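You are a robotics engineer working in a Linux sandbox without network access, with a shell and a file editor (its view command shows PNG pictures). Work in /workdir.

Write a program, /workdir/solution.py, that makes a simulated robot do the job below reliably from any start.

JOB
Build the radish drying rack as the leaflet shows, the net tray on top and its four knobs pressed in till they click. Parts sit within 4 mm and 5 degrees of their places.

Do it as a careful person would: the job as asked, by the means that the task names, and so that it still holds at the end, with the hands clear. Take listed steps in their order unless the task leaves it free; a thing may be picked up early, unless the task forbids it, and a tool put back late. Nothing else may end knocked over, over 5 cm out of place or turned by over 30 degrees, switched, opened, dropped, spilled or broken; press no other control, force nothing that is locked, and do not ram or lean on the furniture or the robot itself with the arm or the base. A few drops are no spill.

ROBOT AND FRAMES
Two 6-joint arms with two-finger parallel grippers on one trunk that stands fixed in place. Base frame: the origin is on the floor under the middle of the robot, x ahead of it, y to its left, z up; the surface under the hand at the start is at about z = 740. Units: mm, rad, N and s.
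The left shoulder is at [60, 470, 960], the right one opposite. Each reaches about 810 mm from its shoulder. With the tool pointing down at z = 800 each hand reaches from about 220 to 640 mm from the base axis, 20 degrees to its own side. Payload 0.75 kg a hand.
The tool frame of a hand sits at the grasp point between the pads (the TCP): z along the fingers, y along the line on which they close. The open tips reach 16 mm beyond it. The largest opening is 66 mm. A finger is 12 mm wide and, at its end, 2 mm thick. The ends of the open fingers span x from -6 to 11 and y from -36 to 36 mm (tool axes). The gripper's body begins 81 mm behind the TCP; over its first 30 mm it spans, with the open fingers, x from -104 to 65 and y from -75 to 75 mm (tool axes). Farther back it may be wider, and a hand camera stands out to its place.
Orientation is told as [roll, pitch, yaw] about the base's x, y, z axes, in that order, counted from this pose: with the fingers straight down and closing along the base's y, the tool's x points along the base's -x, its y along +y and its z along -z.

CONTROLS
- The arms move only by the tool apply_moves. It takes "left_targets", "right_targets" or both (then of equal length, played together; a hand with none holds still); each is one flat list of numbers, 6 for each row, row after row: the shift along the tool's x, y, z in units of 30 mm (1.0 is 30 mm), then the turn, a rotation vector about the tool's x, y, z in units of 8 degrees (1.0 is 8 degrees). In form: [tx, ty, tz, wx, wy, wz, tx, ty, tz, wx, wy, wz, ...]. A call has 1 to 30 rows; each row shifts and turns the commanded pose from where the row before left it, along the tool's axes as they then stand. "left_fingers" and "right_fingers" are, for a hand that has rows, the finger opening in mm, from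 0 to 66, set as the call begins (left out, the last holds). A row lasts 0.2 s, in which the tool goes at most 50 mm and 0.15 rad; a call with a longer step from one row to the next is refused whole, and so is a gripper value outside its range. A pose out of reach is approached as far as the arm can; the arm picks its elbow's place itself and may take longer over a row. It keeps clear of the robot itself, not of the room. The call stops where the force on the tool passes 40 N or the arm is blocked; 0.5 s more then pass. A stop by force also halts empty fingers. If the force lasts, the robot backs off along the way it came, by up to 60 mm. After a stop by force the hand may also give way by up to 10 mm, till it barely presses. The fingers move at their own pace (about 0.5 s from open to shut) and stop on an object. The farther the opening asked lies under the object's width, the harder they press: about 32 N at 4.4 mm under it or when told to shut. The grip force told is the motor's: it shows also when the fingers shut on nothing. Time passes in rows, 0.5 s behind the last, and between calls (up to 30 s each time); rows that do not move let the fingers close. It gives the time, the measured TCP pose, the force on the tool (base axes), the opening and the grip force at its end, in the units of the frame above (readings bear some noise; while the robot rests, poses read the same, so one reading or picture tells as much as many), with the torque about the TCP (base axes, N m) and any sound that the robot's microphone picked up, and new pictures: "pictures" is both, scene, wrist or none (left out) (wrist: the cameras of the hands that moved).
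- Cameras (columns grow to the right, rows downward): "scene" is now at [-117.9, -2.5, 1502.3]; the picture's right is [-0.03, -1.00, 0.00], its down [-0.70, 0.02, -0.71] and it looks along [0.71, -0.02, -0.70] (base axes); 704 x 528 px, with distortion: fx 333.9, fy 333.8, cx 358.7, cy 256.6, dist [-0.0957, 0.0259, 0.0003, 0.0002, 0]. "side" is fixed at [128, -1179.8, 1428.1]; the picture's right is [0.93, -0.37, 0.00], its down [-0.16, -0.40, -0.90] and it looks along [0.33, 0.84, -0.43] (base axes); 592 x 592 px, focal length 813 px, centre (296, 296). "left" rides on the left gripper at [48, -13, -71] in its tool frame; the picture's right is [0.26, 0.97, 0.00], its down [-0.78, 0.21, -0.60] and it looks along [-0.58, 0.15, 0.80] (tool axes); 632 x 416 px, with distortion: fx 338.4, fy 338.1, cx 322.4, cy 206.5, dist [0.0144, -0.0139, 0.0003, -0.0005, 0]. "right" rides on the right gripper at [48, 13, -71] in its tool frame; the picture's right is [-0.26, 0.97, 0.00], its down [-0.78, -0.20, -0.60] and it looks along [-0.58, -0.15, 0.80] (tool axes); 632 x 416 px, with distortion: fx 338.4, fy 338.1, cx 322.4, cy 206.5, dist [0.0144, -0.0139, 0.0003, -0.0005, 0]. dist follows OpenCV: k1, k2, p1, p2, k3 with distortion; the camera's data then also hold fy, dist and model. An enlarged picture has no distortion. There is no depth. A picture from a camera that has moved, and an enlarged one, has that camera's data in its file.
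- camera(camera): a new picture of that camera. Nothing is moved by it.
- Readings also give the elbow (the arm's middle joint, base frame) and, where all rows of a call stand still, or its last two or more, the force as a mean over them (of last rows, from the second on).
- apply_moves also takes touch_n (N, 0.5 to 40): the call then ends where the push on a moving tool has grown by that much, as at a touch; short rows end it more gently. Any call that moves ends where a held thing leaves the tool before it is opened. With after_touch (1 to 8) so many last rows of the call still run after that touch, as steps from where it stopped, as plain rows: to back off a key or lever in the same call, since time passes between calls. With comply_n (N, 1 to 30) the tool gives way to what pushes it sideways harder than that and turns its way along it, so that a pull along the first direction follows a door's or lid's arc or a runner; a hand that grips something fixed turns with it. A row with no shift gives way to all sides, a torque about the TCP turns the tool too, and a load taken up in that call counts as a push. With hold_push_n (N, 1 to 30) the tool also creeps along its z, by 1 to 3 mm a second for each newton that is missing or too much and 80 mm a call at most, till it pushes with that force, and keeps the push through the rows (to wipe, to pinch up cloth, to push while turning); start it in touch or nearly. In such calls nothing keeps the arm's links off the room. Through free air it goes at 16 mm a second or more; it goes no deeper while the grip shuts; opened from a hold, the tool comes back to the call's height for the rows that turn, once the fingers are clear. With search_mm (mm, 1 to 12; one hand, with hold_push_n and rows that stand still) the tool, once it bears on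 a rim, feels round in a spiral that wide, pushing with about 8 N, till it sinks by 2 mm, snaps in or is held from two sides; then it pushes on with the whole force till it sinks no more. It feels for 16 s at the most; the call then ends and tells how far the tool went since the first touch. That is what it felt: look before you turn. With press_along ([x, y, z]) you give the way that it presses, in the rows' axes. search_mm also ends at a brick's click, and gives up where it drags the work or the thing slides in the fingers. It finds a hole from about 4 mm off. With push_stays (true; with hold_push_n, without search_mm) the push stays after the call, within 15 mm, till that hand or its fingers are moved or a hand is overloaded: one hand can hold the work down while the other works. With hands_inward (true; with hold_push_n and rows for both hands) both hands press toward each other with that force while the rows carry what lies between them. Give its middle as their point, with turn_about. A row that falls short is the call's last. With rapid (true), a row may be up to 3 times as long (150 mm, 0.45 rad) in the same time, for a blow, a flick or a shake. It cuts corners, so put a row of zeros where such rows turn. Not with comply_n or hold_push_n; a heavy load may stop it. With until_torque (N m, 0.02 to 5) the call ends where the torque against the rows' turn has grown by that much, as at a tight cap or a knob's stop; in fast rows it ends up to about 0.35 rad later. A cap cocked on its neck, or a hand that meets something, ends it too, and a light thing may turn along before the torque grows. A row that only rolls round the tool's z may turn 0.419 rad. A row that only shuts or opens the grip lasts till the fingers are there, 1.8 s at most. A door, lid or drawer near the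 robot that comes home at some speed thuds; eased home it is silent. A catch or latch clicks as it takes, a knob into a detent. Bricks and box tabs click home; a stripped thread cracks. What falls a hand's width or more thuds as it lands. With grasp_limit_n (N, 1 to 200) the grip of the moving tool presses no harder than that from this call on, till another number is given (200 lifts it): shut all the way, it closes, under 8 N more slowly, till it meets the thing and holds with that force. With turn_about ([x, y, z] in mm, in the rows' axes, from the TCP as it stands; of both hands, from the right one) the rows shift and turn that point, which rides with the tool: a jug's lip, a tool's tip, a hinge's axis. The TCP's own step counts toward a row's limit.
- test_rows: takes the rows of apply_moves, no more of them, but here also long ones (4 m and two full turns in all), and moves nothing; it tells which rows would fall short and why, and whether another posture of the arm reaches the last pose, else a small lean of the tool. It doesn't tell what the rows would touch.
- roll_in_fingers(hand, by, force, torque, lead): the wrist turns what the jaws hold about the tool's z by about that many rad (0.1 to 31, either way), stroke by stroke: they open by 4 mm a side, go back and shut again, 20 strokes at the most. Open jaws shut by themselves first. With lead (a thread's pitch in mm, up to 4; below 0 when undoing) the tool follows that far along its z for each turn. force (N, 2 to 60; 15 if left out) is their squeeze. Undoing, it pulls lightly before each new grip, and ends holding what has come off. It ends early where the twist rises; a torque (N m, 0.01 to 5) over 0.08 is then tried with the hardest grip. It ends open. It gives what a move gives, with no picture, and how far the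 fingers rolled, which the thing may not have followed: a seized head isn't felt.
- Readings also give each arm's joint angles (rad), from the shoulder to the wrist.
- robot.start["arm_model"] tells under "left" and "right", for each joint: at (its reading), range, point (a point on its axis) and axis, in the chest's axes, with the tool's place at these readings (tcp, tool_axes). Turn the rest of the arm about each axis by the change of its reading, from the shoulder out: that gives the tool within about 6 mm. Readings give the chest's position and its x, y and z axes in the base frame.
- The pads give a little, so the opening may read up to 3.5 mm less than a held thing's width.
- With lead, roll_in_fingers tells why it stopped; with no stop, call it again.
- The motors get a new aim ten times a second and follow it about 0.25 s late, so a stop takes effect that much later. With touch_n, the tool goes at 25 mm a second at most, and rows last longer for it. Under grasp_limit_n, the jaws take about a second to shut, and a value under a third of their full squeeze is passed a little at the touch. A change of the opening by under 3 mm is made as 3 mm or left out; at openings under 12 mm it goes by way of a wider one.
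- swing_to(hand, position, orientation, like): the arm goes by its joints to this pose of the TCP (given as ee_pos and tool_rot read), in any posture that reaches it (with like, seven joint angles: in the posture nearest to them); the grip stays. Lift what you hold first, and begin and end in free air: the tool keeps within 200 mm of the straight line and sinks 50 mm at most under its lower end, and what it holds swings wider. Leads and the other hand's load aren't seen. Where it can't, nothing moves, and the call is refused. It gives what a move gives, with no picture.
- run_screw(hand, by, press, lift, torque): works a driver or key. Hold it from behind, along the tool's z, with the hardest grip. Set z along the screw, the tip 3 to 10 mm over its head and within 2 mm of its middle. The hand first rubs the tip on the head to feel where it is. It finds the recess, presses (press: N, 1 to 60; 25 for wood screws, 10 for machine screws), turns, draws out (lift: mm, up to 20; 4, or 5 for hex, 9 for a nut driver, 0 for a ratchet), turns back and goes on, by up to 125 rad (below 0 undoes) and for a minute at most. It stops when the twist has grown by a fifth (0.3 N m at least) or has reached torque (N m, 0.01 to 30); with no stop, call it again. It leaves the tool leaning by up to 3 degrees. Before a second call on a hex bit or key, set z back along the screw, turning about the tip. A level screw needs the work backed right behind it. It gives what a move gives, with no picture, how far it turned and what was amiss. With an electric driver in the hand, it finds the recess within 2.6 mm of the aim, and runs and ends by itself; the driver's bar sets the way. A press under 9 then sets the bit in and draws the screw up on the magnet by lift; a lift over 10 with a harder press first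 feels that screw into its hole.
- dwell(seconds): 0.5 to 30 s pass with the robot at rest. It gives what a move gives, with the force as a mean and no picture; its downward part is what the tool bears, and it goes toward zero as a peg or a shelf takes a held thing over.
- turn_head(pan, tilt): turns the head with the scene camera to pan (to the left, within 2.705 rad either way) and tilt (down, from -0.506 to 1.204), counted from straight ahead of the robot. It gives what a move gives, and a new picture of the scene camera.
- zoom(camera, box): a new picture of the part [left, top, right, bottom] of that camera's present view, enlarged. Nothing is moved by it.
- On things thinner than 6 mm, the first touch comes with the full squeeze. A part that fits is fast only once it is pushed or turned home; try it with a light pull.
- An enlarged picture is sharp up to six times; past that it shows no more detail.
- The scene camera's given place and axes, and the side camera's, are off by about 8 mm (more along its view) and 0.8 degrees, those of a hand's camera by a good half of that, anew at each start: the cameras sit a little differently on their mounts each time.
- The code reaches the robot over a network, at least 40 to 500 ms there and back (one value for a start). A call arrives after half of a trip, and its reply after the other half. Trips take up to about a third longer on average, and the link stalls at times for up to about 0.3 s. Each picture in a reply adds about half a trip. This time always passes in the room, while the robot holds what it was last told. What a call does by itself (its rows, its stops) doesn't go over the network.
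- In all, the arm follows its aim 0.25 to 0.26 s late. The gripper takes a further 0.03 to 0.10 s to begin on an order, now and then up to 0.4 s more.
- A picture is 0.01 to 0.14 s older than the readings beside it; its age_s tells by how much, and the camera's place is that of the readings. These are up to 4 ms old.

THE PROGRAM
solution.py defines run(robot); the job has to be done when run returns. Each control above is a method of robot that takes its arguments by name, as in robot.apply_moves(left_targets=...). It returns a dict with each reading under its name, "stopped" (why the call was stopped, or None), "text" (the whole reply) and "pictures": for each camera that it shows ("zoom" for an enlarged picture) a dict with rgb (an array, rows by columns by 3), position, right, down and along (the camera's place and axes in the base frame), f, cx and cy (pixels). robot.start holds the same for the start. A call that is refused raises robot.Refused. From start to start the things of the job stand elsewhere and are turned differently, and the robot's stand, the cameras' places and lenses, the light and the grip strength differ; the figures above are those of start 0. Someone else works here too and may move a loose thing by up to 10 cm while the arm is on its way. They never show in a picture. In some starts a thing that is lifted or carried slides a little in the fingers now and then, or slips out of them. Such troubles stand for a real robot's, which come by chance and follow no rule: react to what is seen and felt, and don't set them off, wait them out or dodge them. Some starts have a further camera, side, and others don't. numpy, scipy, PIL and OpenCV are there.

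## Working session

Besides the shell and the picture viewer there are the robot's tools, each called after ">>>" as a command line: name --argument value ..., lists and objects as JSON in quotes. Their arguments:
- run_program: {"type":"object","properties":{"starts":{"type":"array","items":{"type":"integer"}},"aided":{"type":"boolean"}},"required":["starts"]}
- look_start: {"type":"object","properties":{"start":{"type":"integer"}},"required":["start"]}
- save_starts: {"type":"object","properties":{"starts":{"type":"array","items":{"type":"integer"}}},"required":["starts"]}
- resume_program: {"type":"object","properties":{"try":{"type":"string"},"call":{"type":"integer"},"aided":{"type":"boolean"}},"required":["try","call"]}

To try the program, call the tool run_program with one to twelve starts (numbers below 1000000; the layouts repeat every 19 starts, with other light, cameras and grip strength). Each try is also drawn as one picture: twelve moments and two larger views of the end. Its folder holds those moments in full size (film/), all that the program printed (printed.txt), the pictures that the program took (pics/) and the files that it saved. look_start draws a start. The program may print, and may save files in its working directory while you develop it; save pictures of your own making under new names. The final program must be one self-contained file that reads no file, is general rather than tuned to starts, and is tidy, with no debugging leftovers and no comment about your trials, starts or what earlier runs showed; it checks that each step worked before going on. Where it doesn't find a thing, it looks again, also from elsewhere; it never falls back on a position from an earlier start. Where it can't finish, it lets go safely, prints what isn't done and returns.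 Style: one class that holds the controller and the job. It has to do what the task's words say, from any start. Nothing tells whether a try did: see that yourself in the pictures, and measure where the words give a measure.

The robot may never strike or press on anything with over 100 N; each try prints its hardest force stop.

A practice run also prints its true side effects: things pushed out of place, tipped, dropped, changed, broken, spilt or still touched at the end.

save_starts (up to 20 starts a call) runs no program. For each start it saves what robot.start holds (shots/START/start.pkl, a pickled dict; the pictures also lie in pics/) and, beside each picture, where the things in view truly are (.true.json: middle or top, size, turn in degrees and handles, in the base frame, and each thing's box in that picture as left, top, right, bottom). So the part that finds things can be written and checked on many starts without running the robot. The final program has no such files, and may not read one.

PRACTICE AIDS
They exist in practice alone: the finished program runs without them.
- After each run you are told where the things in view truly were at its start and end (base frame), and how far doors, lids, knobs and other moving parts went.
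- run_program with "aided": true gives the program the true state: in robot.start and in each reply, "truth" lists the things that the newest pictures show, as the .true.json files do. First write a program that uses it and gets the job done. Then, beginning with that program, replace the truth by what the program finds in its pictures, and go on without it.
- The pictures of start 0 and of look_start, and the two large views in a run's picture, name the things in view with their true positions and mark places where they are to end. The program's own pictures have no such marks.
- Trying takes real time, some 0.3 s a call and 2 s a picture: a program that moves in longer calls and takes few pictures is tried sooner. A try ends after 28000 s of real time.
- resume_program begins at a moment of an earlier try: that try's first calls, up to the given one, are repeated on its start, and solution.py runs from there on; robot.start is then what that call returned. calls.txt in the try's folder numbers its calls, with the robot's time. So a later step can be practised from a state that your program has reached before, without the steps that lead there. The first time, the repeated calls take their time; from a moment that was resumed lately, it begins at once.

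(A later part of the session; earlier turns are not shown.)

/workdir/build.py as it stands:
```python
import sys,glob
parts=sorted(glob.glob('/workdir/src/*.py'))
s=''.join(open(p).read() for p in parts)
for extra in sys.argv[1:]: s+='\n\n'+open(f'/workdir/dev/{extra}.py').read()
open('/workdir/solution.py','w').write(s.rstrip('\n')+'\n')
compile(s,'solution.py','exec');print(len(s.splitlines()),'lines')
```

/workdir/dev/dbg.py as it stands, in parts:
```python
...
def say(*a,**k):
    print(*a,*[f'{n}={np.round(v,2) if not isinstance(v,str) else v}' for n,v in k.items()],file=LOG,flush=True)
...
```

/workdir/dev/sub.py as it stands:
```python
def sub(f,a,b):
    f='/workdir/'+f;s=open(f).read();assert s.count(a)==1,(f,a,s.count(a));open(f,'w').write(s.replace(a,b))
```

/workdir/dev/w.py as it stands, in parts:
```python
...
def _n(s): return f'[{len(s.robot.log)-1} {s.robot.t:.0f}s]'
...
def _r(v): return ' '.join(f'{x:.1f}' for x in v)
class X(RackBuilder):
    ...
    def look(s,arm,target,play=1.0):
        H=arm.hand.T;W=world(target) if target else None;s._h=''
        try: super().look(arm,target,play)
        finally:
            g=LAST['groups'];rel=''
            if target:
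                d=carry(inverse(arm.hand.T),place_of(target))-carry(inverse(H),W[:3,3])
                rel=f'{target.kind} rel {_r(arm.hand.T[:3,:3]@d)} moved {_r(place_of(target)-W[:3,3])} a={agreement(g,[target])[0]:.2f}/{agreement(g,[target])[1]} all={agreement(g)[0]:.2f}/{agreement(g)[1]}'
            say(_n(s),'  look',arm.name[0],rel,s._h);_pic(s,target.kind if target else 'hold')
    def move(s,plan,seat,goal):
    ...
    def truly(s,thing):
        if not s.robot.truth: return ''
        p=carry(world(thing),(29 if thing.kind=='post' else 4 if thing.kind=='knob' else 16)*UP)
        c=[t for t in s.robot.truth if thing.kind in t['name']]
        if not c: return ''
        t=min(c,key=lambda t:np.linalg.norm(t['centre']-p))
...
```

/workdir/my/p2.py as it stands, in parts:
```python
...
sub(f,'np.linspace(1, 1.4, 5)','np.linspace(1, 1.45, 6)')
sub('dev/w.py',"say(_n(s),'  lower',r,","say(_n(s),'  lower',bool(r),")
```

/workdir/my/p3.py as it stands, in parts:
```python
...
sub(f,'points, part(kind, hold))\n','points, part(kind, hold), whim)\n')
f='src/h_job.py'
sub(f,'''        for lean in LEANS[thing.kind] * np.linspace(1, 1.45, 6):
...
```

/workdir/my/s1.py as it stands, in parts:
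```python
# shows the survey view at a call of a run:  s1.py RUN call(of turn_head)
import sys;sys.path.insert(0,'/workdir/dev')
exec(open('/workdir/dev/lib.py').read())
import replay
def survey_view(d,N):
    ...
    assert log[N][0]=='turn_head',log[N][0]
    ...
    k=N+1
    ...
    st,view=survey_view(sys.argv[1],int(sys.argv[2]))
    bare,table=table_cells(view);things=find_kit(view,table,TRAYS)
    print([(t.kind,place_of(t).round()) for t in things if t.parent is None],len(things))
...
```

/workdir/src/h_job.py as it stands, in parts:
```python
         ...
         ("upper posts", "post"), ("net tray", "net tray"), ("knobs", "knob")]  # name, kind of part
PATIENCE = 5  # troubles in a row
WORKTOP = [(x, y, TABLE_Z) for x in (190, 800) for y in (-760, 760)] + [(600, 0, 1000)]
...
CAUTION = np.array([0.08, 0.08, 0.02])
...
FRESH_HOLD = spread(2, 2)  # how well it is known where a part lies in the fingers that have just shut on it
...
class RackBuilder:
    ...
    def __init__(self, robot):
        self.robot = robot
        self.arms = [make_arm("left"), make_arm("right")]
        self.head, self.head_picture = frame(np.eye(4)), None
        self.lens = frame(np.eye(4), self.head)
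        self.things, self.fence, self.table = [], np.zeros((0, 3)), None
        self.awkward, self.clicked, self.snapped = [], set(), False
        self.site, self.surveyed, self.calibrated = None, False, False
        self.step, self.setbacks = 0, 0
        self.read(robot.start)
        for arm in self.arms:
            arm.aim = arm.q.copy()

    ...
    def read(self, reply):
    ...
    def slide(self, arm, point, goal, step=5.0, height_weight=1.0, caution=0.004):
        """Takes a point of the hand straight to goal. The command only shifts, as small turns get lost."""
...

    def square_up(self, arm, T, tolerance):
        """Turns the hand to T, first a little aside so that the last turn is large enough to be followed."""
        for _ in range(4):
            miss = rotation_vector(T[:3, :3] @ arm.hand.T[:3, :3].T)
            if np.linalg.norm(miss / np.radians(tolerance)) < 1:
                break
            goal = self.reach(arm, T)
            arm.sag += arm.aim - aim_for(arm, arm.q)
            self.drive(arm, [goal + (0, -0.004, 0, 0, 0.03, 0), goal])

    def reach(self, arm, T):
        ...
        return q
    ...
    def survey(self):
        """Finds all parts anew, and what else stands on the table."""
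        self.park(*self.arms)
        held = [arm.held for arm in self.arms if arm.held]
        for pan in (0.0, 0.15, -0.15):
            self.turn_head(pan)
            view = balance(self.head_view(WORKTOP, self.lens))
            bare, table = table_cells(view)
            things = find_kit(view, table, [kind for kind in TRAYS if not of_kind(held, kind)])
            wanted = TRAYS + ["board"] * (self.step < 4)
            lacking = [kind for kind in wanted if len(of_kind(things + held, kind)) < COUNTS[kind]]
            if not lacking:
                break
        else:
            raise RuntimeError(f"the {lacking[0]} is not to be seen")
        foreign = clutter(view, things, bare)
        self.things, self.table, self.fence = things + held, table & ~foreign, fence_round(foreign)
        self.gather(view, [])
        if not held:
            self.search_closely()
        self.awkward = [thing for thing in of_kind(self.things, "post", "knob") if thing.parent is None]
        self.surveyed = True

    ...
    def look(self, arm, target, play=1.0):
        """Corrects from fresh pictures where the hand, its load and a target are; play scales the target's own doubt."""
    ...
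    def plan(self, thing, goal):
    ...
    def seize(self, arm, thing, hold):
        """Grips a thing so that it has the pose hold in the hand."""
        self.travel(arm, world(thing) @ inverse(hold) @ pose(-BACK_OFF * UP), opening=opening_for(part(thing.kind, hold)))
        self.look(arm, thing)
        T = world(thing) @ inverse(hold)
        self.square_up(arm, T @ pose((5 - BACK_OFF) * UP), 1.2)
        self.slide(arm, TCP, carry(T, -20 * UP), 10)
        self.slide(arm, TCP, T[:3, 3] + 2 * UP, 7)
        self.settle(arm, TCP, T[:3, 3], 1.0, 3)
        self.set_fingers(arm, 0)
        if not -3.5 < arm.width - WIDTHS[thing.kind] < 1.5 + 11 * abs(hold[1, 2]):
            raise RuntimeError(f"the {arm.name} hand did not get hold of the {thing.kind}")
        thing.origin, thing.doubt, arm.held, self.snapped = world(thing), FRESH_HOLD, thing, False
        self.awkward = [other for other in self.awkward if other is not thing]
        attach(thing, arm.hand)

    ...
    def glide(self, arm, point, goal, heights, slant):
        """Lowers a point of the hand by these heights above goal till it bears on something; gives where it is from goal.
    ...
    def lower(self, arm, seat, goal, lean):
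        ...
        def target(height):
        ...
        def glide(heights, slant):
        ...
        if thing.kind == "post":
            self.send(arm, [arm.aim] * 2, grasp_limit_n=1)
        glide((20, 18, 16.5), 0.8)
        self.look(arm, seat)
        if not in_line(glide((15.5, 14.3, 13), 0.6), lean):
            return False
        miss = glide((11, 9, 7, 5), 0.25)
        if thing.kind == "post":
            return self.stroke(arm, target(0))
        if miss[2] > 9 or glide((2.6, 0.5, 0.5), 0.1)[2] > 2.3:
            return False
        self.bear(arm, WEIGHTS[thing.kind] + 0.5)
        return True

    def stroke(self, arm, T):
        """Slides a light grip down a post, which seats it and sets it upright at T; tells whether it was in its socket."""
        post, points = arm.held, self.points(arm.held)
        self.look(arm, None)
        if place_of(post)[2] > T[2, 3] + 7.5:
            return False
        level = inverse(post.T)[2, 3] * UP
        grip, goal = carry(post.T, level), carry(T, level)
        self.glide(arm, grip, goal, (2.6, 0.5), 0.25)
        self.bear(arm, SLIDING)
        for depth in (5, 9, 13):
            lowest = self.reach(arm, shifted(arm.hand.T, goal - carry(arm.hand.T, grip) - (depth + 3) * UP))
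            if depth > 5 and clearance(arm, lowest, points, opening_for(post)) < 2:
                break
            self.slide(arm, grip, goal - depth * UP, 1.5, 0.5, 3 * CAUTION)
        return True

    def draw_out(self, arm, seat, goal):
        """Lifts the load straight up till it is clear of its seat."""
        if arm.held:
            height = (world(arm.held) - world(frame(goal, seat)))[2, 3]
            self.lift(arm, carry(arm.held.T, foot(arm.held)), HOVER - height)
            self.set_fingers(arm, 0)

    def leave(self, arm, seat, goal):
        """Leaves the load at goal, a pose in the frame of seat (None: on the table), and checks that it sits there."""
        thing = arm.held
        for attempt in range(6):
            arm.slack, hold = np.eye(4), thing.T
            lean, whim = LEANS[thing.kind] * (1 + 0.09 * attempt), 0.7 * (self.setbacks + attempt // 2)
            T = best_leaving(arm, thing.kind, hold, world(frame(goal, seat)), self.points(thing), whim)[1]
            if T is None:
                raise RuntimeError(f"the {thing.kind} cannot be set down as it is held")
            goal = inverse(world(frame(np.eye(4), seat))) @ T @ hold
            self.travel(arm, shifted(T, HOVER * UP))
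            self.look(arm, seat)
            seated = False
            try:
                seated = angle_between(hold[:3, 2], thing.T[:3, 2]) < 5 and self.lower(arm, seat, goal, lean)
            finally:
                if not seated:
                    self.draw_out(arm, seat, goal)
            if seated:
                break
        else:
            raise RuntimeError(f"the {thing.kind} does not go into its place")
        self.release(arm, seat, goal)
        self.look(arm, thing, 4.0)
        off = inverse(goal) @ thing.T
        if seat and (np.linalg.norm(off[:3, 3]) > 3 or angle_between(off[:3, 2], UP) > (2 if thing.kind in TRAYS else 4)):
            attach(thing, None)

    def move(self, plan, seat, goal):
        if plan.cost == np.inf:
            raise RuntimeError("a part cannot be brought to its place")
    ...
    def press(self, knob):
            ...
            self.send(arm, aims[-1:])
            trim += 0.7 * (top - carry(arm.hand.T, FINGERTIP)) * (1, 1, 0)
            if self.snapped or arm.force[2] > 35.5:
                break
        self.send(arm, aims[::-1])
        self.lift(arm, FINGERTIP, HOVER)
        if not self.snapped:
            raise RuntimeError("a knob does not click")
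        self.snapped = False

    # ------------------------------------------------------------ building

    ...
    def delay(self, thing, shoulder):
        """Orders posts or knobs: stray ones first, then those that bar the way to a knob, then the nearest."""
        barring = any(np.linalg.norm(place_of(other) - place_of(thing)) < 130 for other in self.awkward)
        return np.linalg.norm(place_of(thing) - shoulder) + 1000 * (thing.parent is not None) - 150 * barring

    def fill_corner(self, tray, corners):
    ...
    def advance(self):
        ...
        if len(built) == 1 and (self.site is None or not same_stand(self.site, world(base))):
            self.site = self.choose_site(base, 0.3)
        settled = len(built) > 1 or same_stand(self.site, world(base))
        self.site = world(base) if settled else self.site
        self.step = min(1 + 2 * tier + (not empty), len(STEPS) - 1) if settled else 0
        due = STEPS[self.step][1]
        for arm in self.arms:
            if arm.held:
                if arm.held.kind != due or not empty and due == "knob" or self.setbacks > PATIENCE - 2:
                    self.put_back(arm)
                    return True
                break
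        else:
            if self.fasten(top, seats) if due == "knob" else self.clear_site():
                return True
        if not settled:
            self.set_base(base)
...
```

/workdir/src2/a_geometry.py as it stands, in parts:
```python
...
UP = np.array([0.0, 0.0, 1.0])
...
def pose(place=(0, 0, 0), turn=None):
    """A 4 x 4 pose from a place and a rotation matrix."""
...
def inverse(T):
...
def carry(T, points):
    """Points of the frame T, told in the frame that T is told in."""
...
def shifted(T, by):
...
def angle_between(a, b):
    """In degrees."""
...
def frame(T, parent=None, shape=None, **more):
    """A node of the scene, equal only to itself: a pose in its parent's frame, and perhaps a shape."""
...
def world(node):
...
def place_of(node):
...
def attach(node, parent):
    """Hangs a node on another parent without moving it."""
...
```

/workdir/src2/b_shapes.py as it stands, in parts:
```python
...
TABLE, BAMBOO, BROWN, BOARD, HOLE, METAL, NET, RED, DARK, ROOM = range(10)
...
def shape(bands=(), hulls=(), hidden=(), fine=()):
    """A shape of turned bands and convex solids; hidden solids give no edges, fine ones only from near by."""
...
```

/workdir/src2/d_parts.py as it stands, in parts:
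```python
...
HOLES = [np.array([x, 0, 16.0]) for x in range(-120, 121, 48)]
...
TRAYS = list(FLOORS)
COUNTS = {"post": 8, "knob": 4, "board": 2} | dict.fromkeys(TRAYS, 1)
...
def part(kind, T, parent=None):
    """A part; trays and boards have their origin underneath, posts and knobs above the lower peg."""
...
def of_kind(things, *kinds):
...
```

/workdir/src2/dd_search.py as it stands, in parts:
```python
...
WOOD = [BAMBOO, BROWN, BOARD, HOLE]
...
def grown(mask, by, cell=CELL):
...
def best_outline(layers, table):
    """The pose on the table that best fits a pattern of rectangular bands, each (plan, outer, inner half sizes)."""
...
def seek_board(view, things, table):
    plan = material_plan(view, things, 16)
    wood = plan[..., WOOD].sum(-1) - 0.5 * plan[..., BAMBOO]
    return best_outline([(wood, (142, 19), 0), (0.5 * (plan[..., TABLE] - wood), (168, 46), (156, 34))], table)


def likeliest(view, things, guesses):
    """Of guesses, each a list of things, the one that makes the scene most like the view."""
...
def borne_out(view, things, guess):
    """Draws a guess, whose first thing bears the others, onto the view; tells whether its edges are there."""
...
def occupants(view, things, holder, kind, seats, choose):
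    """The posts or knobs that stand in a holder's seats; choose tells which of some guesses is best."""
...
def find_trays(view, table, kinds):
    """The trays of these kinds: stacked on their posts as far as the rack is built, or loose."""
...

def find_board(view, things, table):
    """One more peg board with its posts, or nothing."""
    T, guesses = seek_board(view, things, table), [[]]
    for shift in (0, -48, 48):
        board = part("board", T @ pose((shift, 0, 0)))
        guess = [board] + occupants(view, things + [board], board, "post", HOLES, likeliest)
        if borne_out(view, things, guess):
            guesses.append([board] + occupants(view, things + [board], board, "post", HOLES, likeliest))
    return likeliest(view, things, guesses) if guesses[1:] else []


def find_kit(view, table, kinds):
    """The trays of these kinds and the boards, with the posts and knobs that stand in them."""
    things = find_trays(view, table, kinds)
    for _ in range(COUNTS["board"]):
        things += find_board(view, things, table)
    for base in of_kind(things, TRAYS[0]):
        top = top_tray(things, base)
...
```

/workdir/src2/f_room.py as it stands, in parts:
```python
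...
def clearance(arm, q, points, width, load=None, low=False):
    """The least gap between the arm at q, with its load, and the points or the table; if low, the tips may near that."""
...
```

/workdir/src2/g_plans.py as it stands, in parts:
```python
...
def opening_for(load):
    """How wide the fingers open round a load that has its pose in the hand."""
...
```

View /workdir/my/a.png

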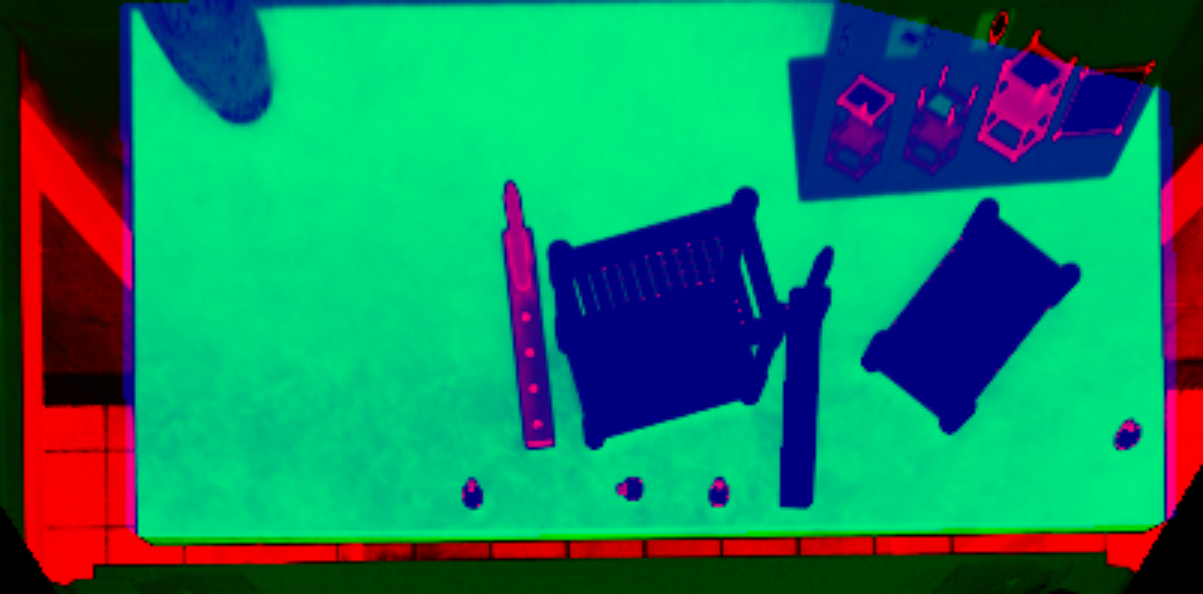

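```bash
cd /workdir && cp -r src src3 && cat > my/p1.py <<'E'
import sys;sys.path.insert(0,'/workdir/dev')
from sub import sub
f='src/dd_search.py'
sub(f,'''    wood = plan[..., WOOD].sum(-1) - 0.5 * plan[..., BAMBOO]
    return best_outline([(wood, (142, 19), 0), (0.5 * (plan[..., TABLE] - wood), (168, 46), (156, 34))], table)
''','''    wood = plan[..., WOOD].sum(-1) - 0.5 * plan[..., BAMBOO] + 0.5 * plan[..., [METAL, DARK]].sum(-1)  # it may glare
    layers = [(wood, (142, 19), 0), (0.5 * (plan[..., TABLE] - wood), (168, 46), (156, 34))]
    return best_outline(layers, ~grown(~table, 40))
''')
sub(f,'''def find_board(view, things, table):
    """One more peg board with its posts, or nothing."""
    T, guesses = seek_board(view, things, table), [[]]
    for shift in (0, -48, 48):
        board = part("board", T @ pose((shift, 0, 0)))
        guess = [board] + occupants(view, things + [board], board, "post", HOLES, likeliest)
        if borne_out(view, things, guess):
            guesses.append([board] + occupants(view, things + [board], board, "post", HOLES, likeliest))
    return likeliest(view, things, guesses) if guesses[1:] else []


def find_kit(view, table, kinds):
    """The trays of these kinds and the boards, with the posts and knobs that stand in them."""
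    things = find_trays(view, table, kinds)
    for _ in range(COUNTS["board"]):
        things += find_board(view, things, table)
''','''def find_board(view, things, table, known):
    """One more peg board with its posts, or nothing; at a known pose it may also be hidden."""
    def with_posts(board):
        return [board] + occupants(view, things + [board], board, "post", HOLES, likeliest)

    sought, guesses = seek_board(view, things, table), []
    known = [T for T in known if all(np.linalg.norm((T - b.T)[:3, 3]) > 120 for b in of_kind(things, "board"))]
    for k, T in enumerate(known + [sought @ pose((shift, 0, 0)) for shift in (0, -48, 48)]):
        board = part("board", T)
        if borne_out(view, things, with_posts(board)):
            guesses.append(with_posts(board))
        elif k < len(known):
            guesses.append(with_posts(part("board", T)))
    return likeliest(view, things, guesses + [[]]) if guesses else []


def find_kit(view, table, kinds, boards):
    """The trays of these kinds and the boards, last seen at these poses, with the posts and knobs that stand in them."""
    things = find_trays(view, table, kinds)
    for _ in range(COUNTS["board"]):
        things += find_board(view, things, table, boards)
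''')
f='src/h_job.py'
sub(f,'''        held = [arm.held for arm in self.arms if arm.held]
        for pan in (0.0, 0.15, -0.15):''','''        held = [arm.held for arm in self.arms if arm.held]
        boards = [board.T for board in of_kind(self.things, "board")]
        for pan in (0.0, 0.15, -0.15):''')
sub(f,'''if not of_kind(held, kind)])
            wanted = TRAYS + ["board"] * (self.step < 4)
            lacking = [kind for kind in wanted if len''','''if not of_kind(held, kind)], boards)
            lacking = [kind for kind in TRAYS + ["board"] if len''')
a=open('/workdir/'+f).read();i=a.index('    def stroke(');j=a.index('    def draw_out(')
sub(f,a[i:j],'''    def stroke(self, arm, seat, goal, lean):
        """Slides a light grip straight down a post, which seats it and sets it upright; tells whether it then stands so."""
        post, points, socket = arm.held, self.points(arm.held), frame(goal, seat)
        self.look(arm, None)
        if (place_of(post) - place_of(socket))[2] > 7.5:
            return False
        level = inverse(post.T)[2, 3] * UP
        grip = carry(post.T, level)
        self.glide(arm, grip, carry(world(socket), level), (2.6, 0.5), 0.1)
        for length in (15, 6, 4):
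            lowest = self.reach(arm, shifted(arm.hand.T, -(length + 1) * UP))
            if clearance(arm, lowest, points, opening_for(post)) > 1:
                self.slide(arm, grip, carry(arm.hand.T, grip) - length * UP, 1.5, 0.5, 10 * CAUTION)
                post.T, post.doubt = inverse(arm.hand.T) @ world(socket), FRESH_HOLD
                self.look(arm, seat)
                if angle_between(world(post)[:3, 2], world(socket)[:3, 2]) < lean:
                    return True
        return False

''')
sub(f,'return self.stroke(arm, target(0))','return self.stroke(arm, seat, goal, lean)')
sub(f,'''(2 if thing.kind in TRAYS else 4)):
            attach(thing, None)
''','''(2 if thing.kind in TRAYS else 4)):
            attach(thing, None)
        elif seat and seat.kind in TRAYS:
            self.setbacks = 0
''')
sub(f,'''        self.snapped = False

    # ---''','''        self.snapped, self.setbacks = False, 0

    # ---''')
sub(f,'''                    return
                self.setbacks = 0
''','''                    return
''')
sub(f,'PATIENCE = 5  # troubles in a row','PATIENCE = 8  # troubles without a part being added')
sub(f,'self.setbacks > PATIENCE - 2:','self.setbacks > 2:')
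sub(f,'''        self.awkward, self.clicked, self.snapped = [], set(), False
''','''        self.awkward, self.missed, self.clicked, self.snapped = [], [], set(), False
''')
sub(f,'''        """Grips a thing so that it has the pose hold in the hand."""
''','''        """Grips a thing so that it has the pose hold in the hand."""
        self.missed.append(place_of(thing))
''')
sub(f,'''        self.awkward = [other for other in self.awkward if other is not thing]
''','''        self.awkward, self.missed = [other for other in self.awkward if other is not thing], self.missed[:-1]
''')
sub(f,'''        """Orders posts or knobs: stray ones first, then those that bar the way to a knob, then the nearest."""
        barring = any(np.linalg.norm(place_of(other) - place_of(thing)) < 130 for other in self.awkward)
        return np.linalg.norm(place_of(thing) - shoulder) + 1000 * (thing.parent is not None) - 150 * barring
''','''        """Orders posts or knobs: stray ones first, then those that bar the way, then the nearest; missed ones last."""
        place = place_of(thing)
        barring = any(np.linalg.norm(place_of(other) - place) < 130 for other in self.awkward)
        misses = sum(np.linalg.norm(other - place) < 15 for other in self.missed)
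        return np.linalg.norm(place - shoulder) + 1000 * (thing.parent is not None) - 150 * barring + 800 * misses
''')
f='dev/w.py'
a=open('/workdir/'+f).read();i=a.index('    def stroke(');j=a.index('    def square_up(')
sub(f,a[i:j],'''    def stroke(s,arm,seat,goal,lean):
        p=place_of(arm.hand);s._st=(seat,goal,p)
        try: r=super().stroke(arm,seat,goal,lean)
        finally: s._st=None
        say(_n(s),'    STROKE',r,'went',_r(place_of(arm.hand)-p),'F',_r(arm.force),s.truly(arm.held));return r
''')
sub(f,'''            say(_n(s),'  look',arm.name[0],rel,s._h)''','''            st=getattr(s,'_st',None)
            if st and target: rel+=f' LEAN {angle_between(world(arm.held)[:3,2],world(st[0])[:3,2]):.1f} true {s.truly(arm.held)} went {_r(place_of(arm.hand)-st[2])} h {(place_of(arm.held)-place_of(frame(st[1],st[0])))[2]:.1f}'
            say(_n(s),'  look',arm.name[0],rel,s._h)''')
E
python my/p1.py && sed -i 's/find_kit(view,table,TRAYS)/find_kit(view,table,TRAYS,[b.T for b in of_kind(st["things"],"board")][:int(os.environ.get("K",2))])/' my/s1.py && K=0 python my/s1.py 068_start91 394 && python my/s1.py 068_start91 394 && ls my | tr '\n' ' '; cat my/c1.py | head -30
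```

```text
[('net tray', array([ 534., -489.,  740.])), ('drip tray', array([481., -77., 740.])), ('board', array([ 433., -268.,  740.])), ('board', array([513.,  98., 740.]))] 13
[('net tray', array([ 534., -489.,  740.])), ('drip tray', array([481., -77., 740.])), ('board', array([ 433., -268.,  740.])), ('board', array([513.,  98., 740.]))] 13
a.png b.png c.png c1.py col.py ed1.py err2.pkl g.png g1.py g2.py i1.py i2.py j1.py k1.py kfit.py l1.py l2.py l3.py l4.py l5.py l6.py l7.py l8.py m.png mont0.png mont1.png mount2.pkl p1.py p2.py p3.py p4.py p5.py plan_0.png plan_1.png plan_10.png plan_11.png plan_12.png plan_13.png plan_14.png plan_15.png plan_16.png plan_17.png plan_18.png plan_2.png plan_3.png plan_4.png plan_5.png plan_6.png plan_7.png plan_8.png plan_9.png postures.pkl q1.py r1.py r1a.txt r1b.txt s1.py s2.py s3.py s4.py state_010_start2_137.pkl state_016_start2_25.pkl sv_021_start1.jpg sv_021_start3.jpg t1.py t2.py t5.py tmp v1.py views2.pkl w1.py w2.py w3.py z1.py z2.py import sys,pickle,glob,numpy as np
np.set_printoptions(precision=2,suppress=True,linewidth=200)
D=glob.glob(f'/workdir/runs/{sys.argv[1]}*')[0];log=pickle.load(open(D+'/log.pkl','rb'))
for n in range(int(sys.argv[2]),int(sys.argv[3])+1):
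    name,k,r=log[n];h='left' if 'left_targets' in k else 'right'
    if name!='apply_moves': print(n,name);continue
    t=np.array(k[h+'_targets']).reshape(-1,6)
    print(n,h[0],len(t),'d',(t[:,:3].sum(0)*30),'f',k.get(h+'_fingers'),'| t',r['t'],'pos',r[h+'_ee_pos'],np.degrees(r[h+'_tool_rot']).round(1),'F',r[h+'_ft_force'],'T',r[h+'_torque'],'w',r[h+'_gripper_width'],r.get('heard') or '',r['stopped'] or '')
```

```bash
cd /workdir && grep -nE "survey|!!!|MOVE" runs/068_start89/dbg.txt | sed -n 18,50p | cut -c1-330; grep -E "^\[6(2|3)[0-9] " runs/068_start89/dbg.txt | cut -c1-200; ls runs/068_start89/fit_06[23]*
```

```text
132:[308 736s] !!! the post cannot be set down as it is held < leave<leave<move<move<fill_corner<advance<advance
133:[314 746s] survey {} net tray 492,-178,0; slatted tray 499,625,-0; drip tray 441,189,0; board 423,418,0; board 444,3,0; knob 328,759,12; knob 329,-181,12; knob 326,-91,12; knob 450,-469,12; post 580,27,9 built 3
134:[314 746s] MOVE post 492.6 745.6 1024.0 -> 373.3 79.1 772.0 left cost 1.6 tilt-in-hand 1
149:[343 804s] MOVE post 580.0 27.1 749.5 -> 310.0 260.0 749.5 left cost 5.3 tilt-in-hand 57
151:[345 810s] !!! the post is not where it was < look<look<seize<move<move<lay_aside<clear_site
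152:[350 820s] survey {} net tray 492,-178,0; slatted tray 499,625,-0; drip tray 441,189,0; board 423,418,0; board 444,3,0; knob 328,759,12; knob 329,-181,12; knob 326,-91,12; knob 450,-469,12; post 580,27,9 built 4
153:[350 820s] MOVE post 580.0 27.2 749.5 -> 310.0 260.0 749.5 left cost 4.8 tilt-in-hand 57
155:[352 839s] !!! the post is not where it was < look<look<seize<move<move<lay_aside<clear_site
156:[357 848s] survey {} net tray 492,-178,0; slatted tray 499,625,-0; drip tray 441,189,-0; board 423,418,0; board 444,3,0; knob 328,759,12; knob 329,-181,12; knob 326,-91,12; knob 450,-469,12; post 569,43,9 built 4
157:[357 848s] MOVE post 515.8 3.7 756.0 -> 509.3 79.5 772.0 left cost 1.9 tilt-in-hand 26
178:[395 922s] !!! the post is not where it was < look<look<leave<leave<move<move<fill_corner
179:[413 984s] survey {'post': 1} net tray 492,-178,0; slatted tray 499,625,-0; drip tray 442,194,0; board 423,418,0; board 444,3,0; knob 328,759,12; knob 329,-181,12; knob 326,-91,12; knob 450,-469,12; post 459,177,17; post 710,224,9; post 643,287,9 built 1
180:[413 984s] MOVE post 458.9 177.4 757.5 -> 310.0 160.0 749.5 left cost 0.8 tilt-in-hand 90
193:[441 1034s] MOVE post 642.5 286.6 749.5 -> 390.0 700.0 749.5 left cost 3.3 tilt-in-hand 123
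206:[470 1087s] MOVE post 389.3 694.6 749.5 -> 506.3 305.9 772.0 left cost 2.1 tilt-in-hand 57
213:[482 1118s] !!! the post slipped out of the left hand < send<hand_view<look<look<move<move<fill_corner
214:[501 1181s] survey {'post': 1} net tray 492,-178,0; slatted tray 499,625,-0; drip tray 442,194,0; board 423,418,0; board 444,3,0; knob 328,759,12; knob 329,-181,12; knob 326,-91,12; knob 450,-469,12; post 326,702,9; post 254,160,9; post 710,224,9 built 1
215:[501 1181s] MOVE post 254.1 160.1 749.5 -> 310.0 160.0 749.5 left cost 1.6 tilt-in-hand 102
228:[529 1239s] MOVE post 326.1 701.8 749.5 -> 506.3 305.9 772.0 left cost 1.8 tilt-in-hand 57
258:[586 1347s] MOVE post 494.5 420.3 756.0 -> 370.9 302.7 772.0 left cost 1.0 tilt-in-hand 10
279:[627 1413s] MOVE post 516.3 3.2 756.0 -> 512.4 87.9 772.0 left cost 1.6 tilt-in-hand 26
281:[629 1420s] !!! the post is not where it was < look<look<seize<move<move<fill_corner<advance
282:[637 1447s] survey {} net tray 492,-178,0; slatted tray 499,625,0; drip tray 442,194,0; board 423,418,0; board 444,3,0; knob 328,759,12; knob 329,-181,12; knob 326,-91,12; knob 450,-469,12; post 251,159,9; post 710,224,9; post 579,42,9 built 3
283:[637 1447s] MOVE post 250.7 159.1 749.5 -> 310.0 160.0 749.5 left cost 1.7 tilt-in-hand 102
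296:[666 1505s] MOVE post 516.3 3.2 756.0 -> 513.7 85.7 772.0 left cost 1.6 tilt-in-hand 26
298:[669 1516s] !!! the post is not where it was < look<look<seize<move<move<fill_corner<advance
299:[688 1579s] survey {'post': 1} net tray 492,-178,0; slatted tray 499,625,-0; drip tray 442,194,0; board 423,418,0; board 444,3,0; knob 328,759,12; knob 329,-181,12; knob 326,-91,12; knob 450,-469,12; post 251,159,9; post 710,224,9 built 3
300:[688 1579s] MOVE post 251.5 158.8 749.5 -> 310.0 160.0 749.5 left cost 1.7 tilt-in-hand 102
313:[720 1642s] MOVE post 516.3 3.2 756.0 -> 513.7 85.7 772.0 left cost 1.6 tilt-in-hand 26
315:[723 1653s] !!! the post is not where it was < look<look<seize<move<move<fill_corner<advance
316:[731 1681s] survey {} net tray 492,-178,0; slatted tray 499,625,-0; drip tray 442,194,0; board 423,418,0; board 444,3,0; knob 328,759,12; knob 329,-181,12; knob 326,-91,12; knob 450,-469,12; post 253,157,9; post 710,224,9; post 580,43,9 built 3
317:[731 1681s] MOVE post 253.1 157.3 749.5 -> 310.0 160.0 749.5 left cost 1.6 tilt-in-hand 102
330:[762 1742s] MOVE post 516.3 3.3 756.0 -> 513.7 85.7 772.0 left cost 1.6 tilt-in-hand 26
[620 1401s]     glide n=2 from -1.3 0.8 4.6 to -1.3 0.9 0.7 F 0.0 -0.3 2.8
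[621 1403s]     bear post went 0.4 -0.2 -0.4 F 0.3 -0.6 3.7 t1 z801 sway 9 -> t1 z801 sway 9
[624 1408s]     STROKE True went 1.5 -0.4 -18.1 off 0.3 0.3 -13.3 F 0.7 -0.7 2.3 -> t0 z801 sway 9
[624 1408s]   lower True 0.7 0.1 -13.3 -0.4 -0.7 0.4
[627 1413s]   look l post rel -0.1 0.3 -0.3 moved 0.1 0.3 0.4 a=0.70/97 all=0.88/447 
[627 1413s]   left OK -110.1 -68.1 32.4 tilt 0.3
[627 1413s] MOVE post 516.3 3.2 756.0 -> 512.4 87.9 772.0 left cost 1.6 tilt-in-hand 26
[629 1420s]   look l post rel -1.7 1.8 0.4 moved -1.5 1.8 0.0 a=0.01/108 all=0.42/277 
[629 1420s] !!! the post is not where it was < look<look<seize<move<move<fill_corner<advance
[637 1447s] survey {} net tray 492,-178,0; slatted tray 499,625,0; drip tray 442,194,0; board 423,418,0; board 444,3,0; knob 328,759,12; knob 329,-181,12; knob 326,-91,12; knob 450,-469,12; post 251,1
[637 1447s] MOVE post 250.7 159.1 749.5 -> 310.0 160.0 749.5 left cost 1.7 tilt-in-hand 102
runs/068_start89/fit_0627_post.jpg
runs/068_start89/fit_0629_post.jpg
```

```bash
cd /workdir && python - <<'E'
import cv2,numpy as np,glob
D='runs/068_start89/'
fs=[D+'fit_0629_post.jpg',D+'fit_0345_post.jpg']
ims=[cv2.imread(f) for f in fs];cv2.imwrite('my/a.png',np.hstack(ims))
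E
grep -n turn_head runs/068_start89/calls.txt | sed -n 1,14p | tr '\n' ' '; python my/s1.py 068_start89 635 ; cp my/a.png my/b.png; python - <<'E'
import cv2,numpy as np,glob
D='/workdir/runs/068_start89/'
fs=[D+'fit_0629_post.jpg',D+'fit_0345_post.jpg']
ims=[cv2.imread(f) for f in fs];a=np.hstack(ims);b=cv2.imread('/workdir/my/b.png');b=cv2.resize(b,(a.shape[1],int(b.shape[0]*a.shape[1]/b.shape[1])));cv2.imwrite('/workdir/my/a.png',np.vstack([a,b]))
E
```

```text
3:3 11.8 s turn_head 7:7 17.3 s turn_head 45:45 156.1 s turn_head 142:142 391.8 s turn_head 160:160 461.1 s turn_head 278:278 659.5 s turn_head 298:298 709.6 s turn_head 311:311 746.1 s turn_head 347:347 819.5 s turn_head 354:354 848.1 s turn_head 397:397 930.1 s turn_head 485:485 1128.3 s turn_head 632:632 1430.2 s turn_head 672:672 1526.3 s turn_head Traceback (most recent call last):
  File "/workdir/my/s1.py", line 13, in <module>
    st,view=survey_view(sys.argv[1],int(sys.argv[2]))
            ~~~~~~~~~~~^^^^^^^^^^^^^^^^^^^^^^^^^^^^^^
  File "/workdir/my/s1.py", line 7, in survey_view
    assert log[N][0]=='turn_head',log[N][0]
           ^^^^^^^^^^^^^^^^^^^^^^
AssertionError: zoom
```

View /workdir/my/a.png

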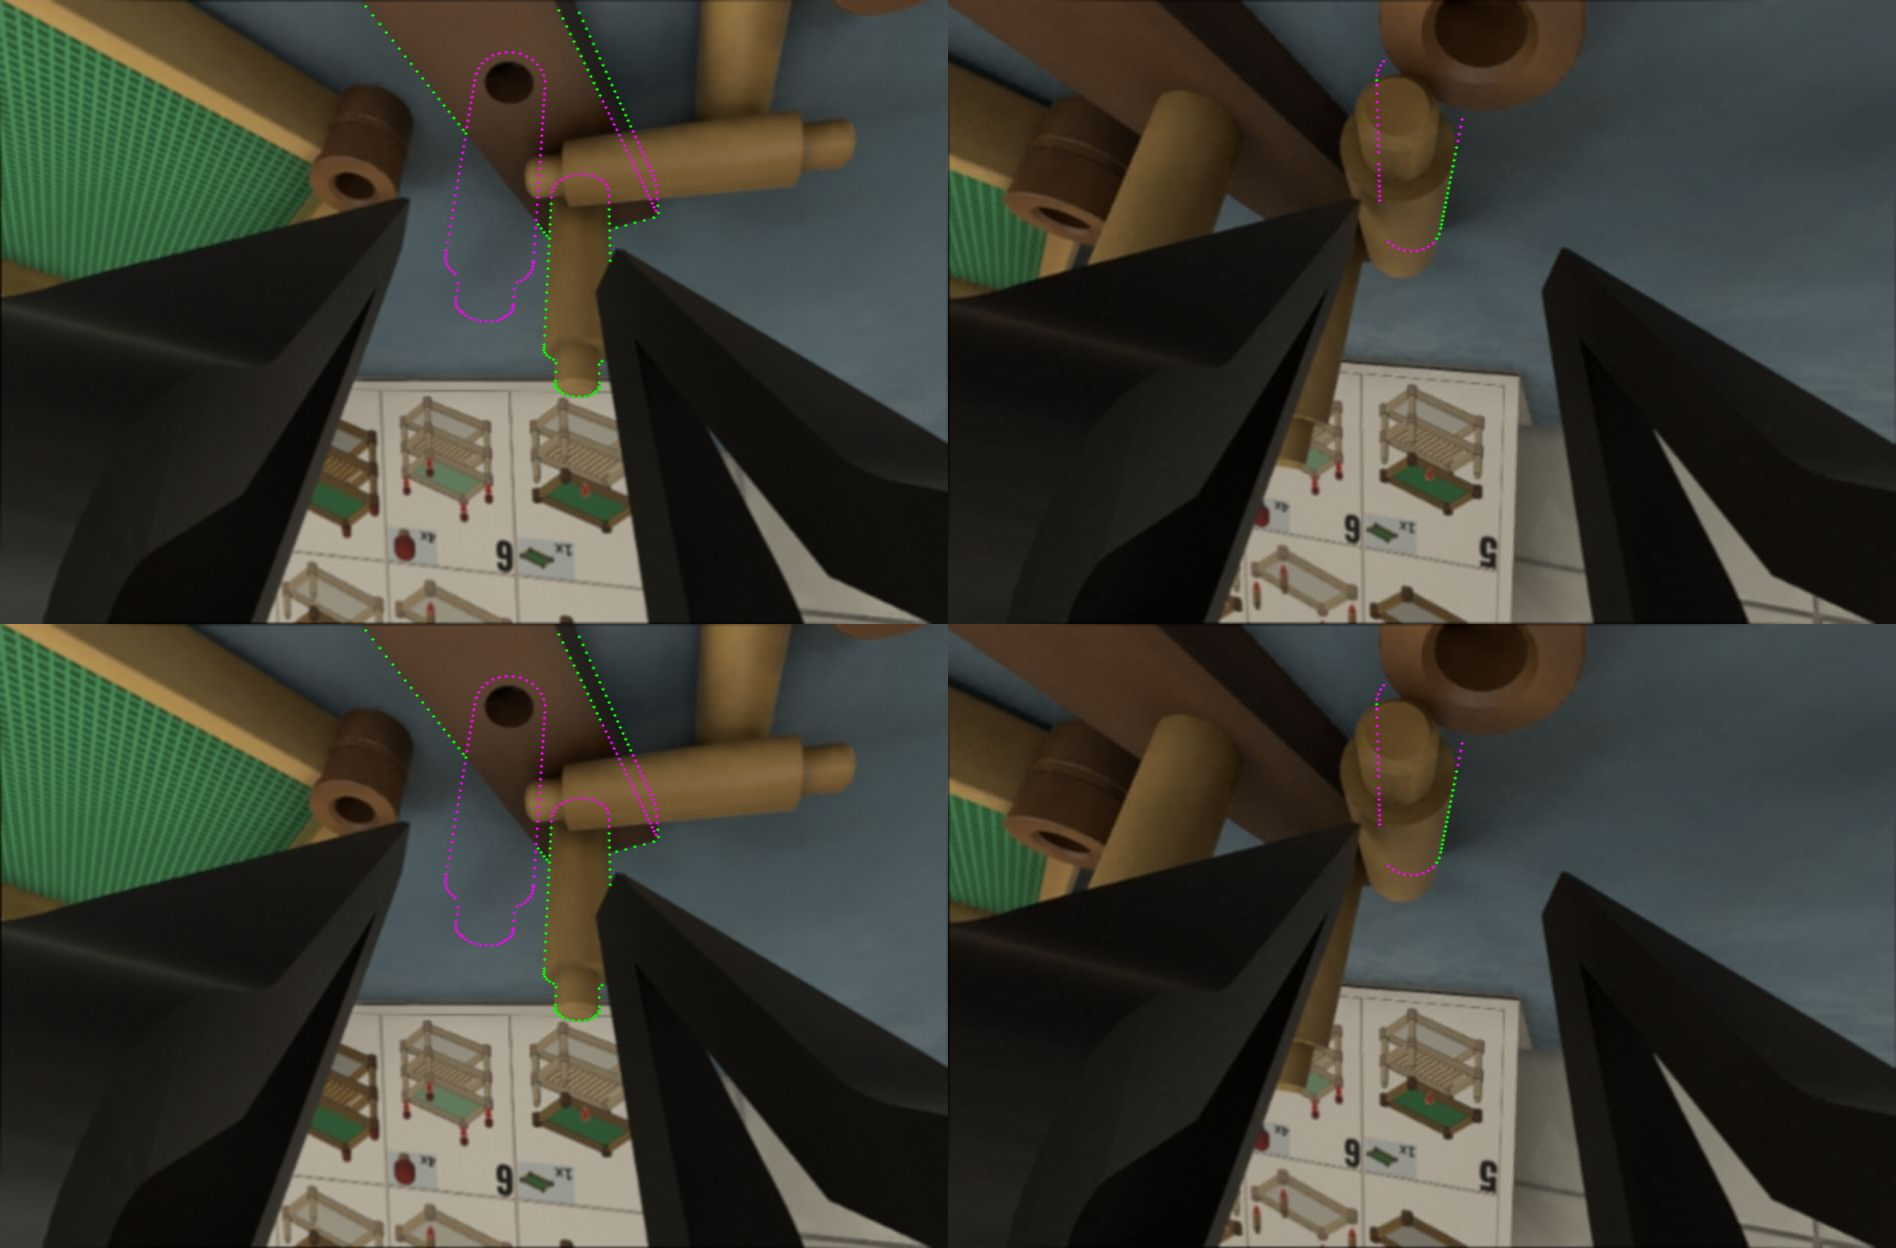

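```bash
cd /workdir && python build.py dbg w && python -c "import ast;ast.parse(open('solution.py').read())"
```

```text
2135 lines
```

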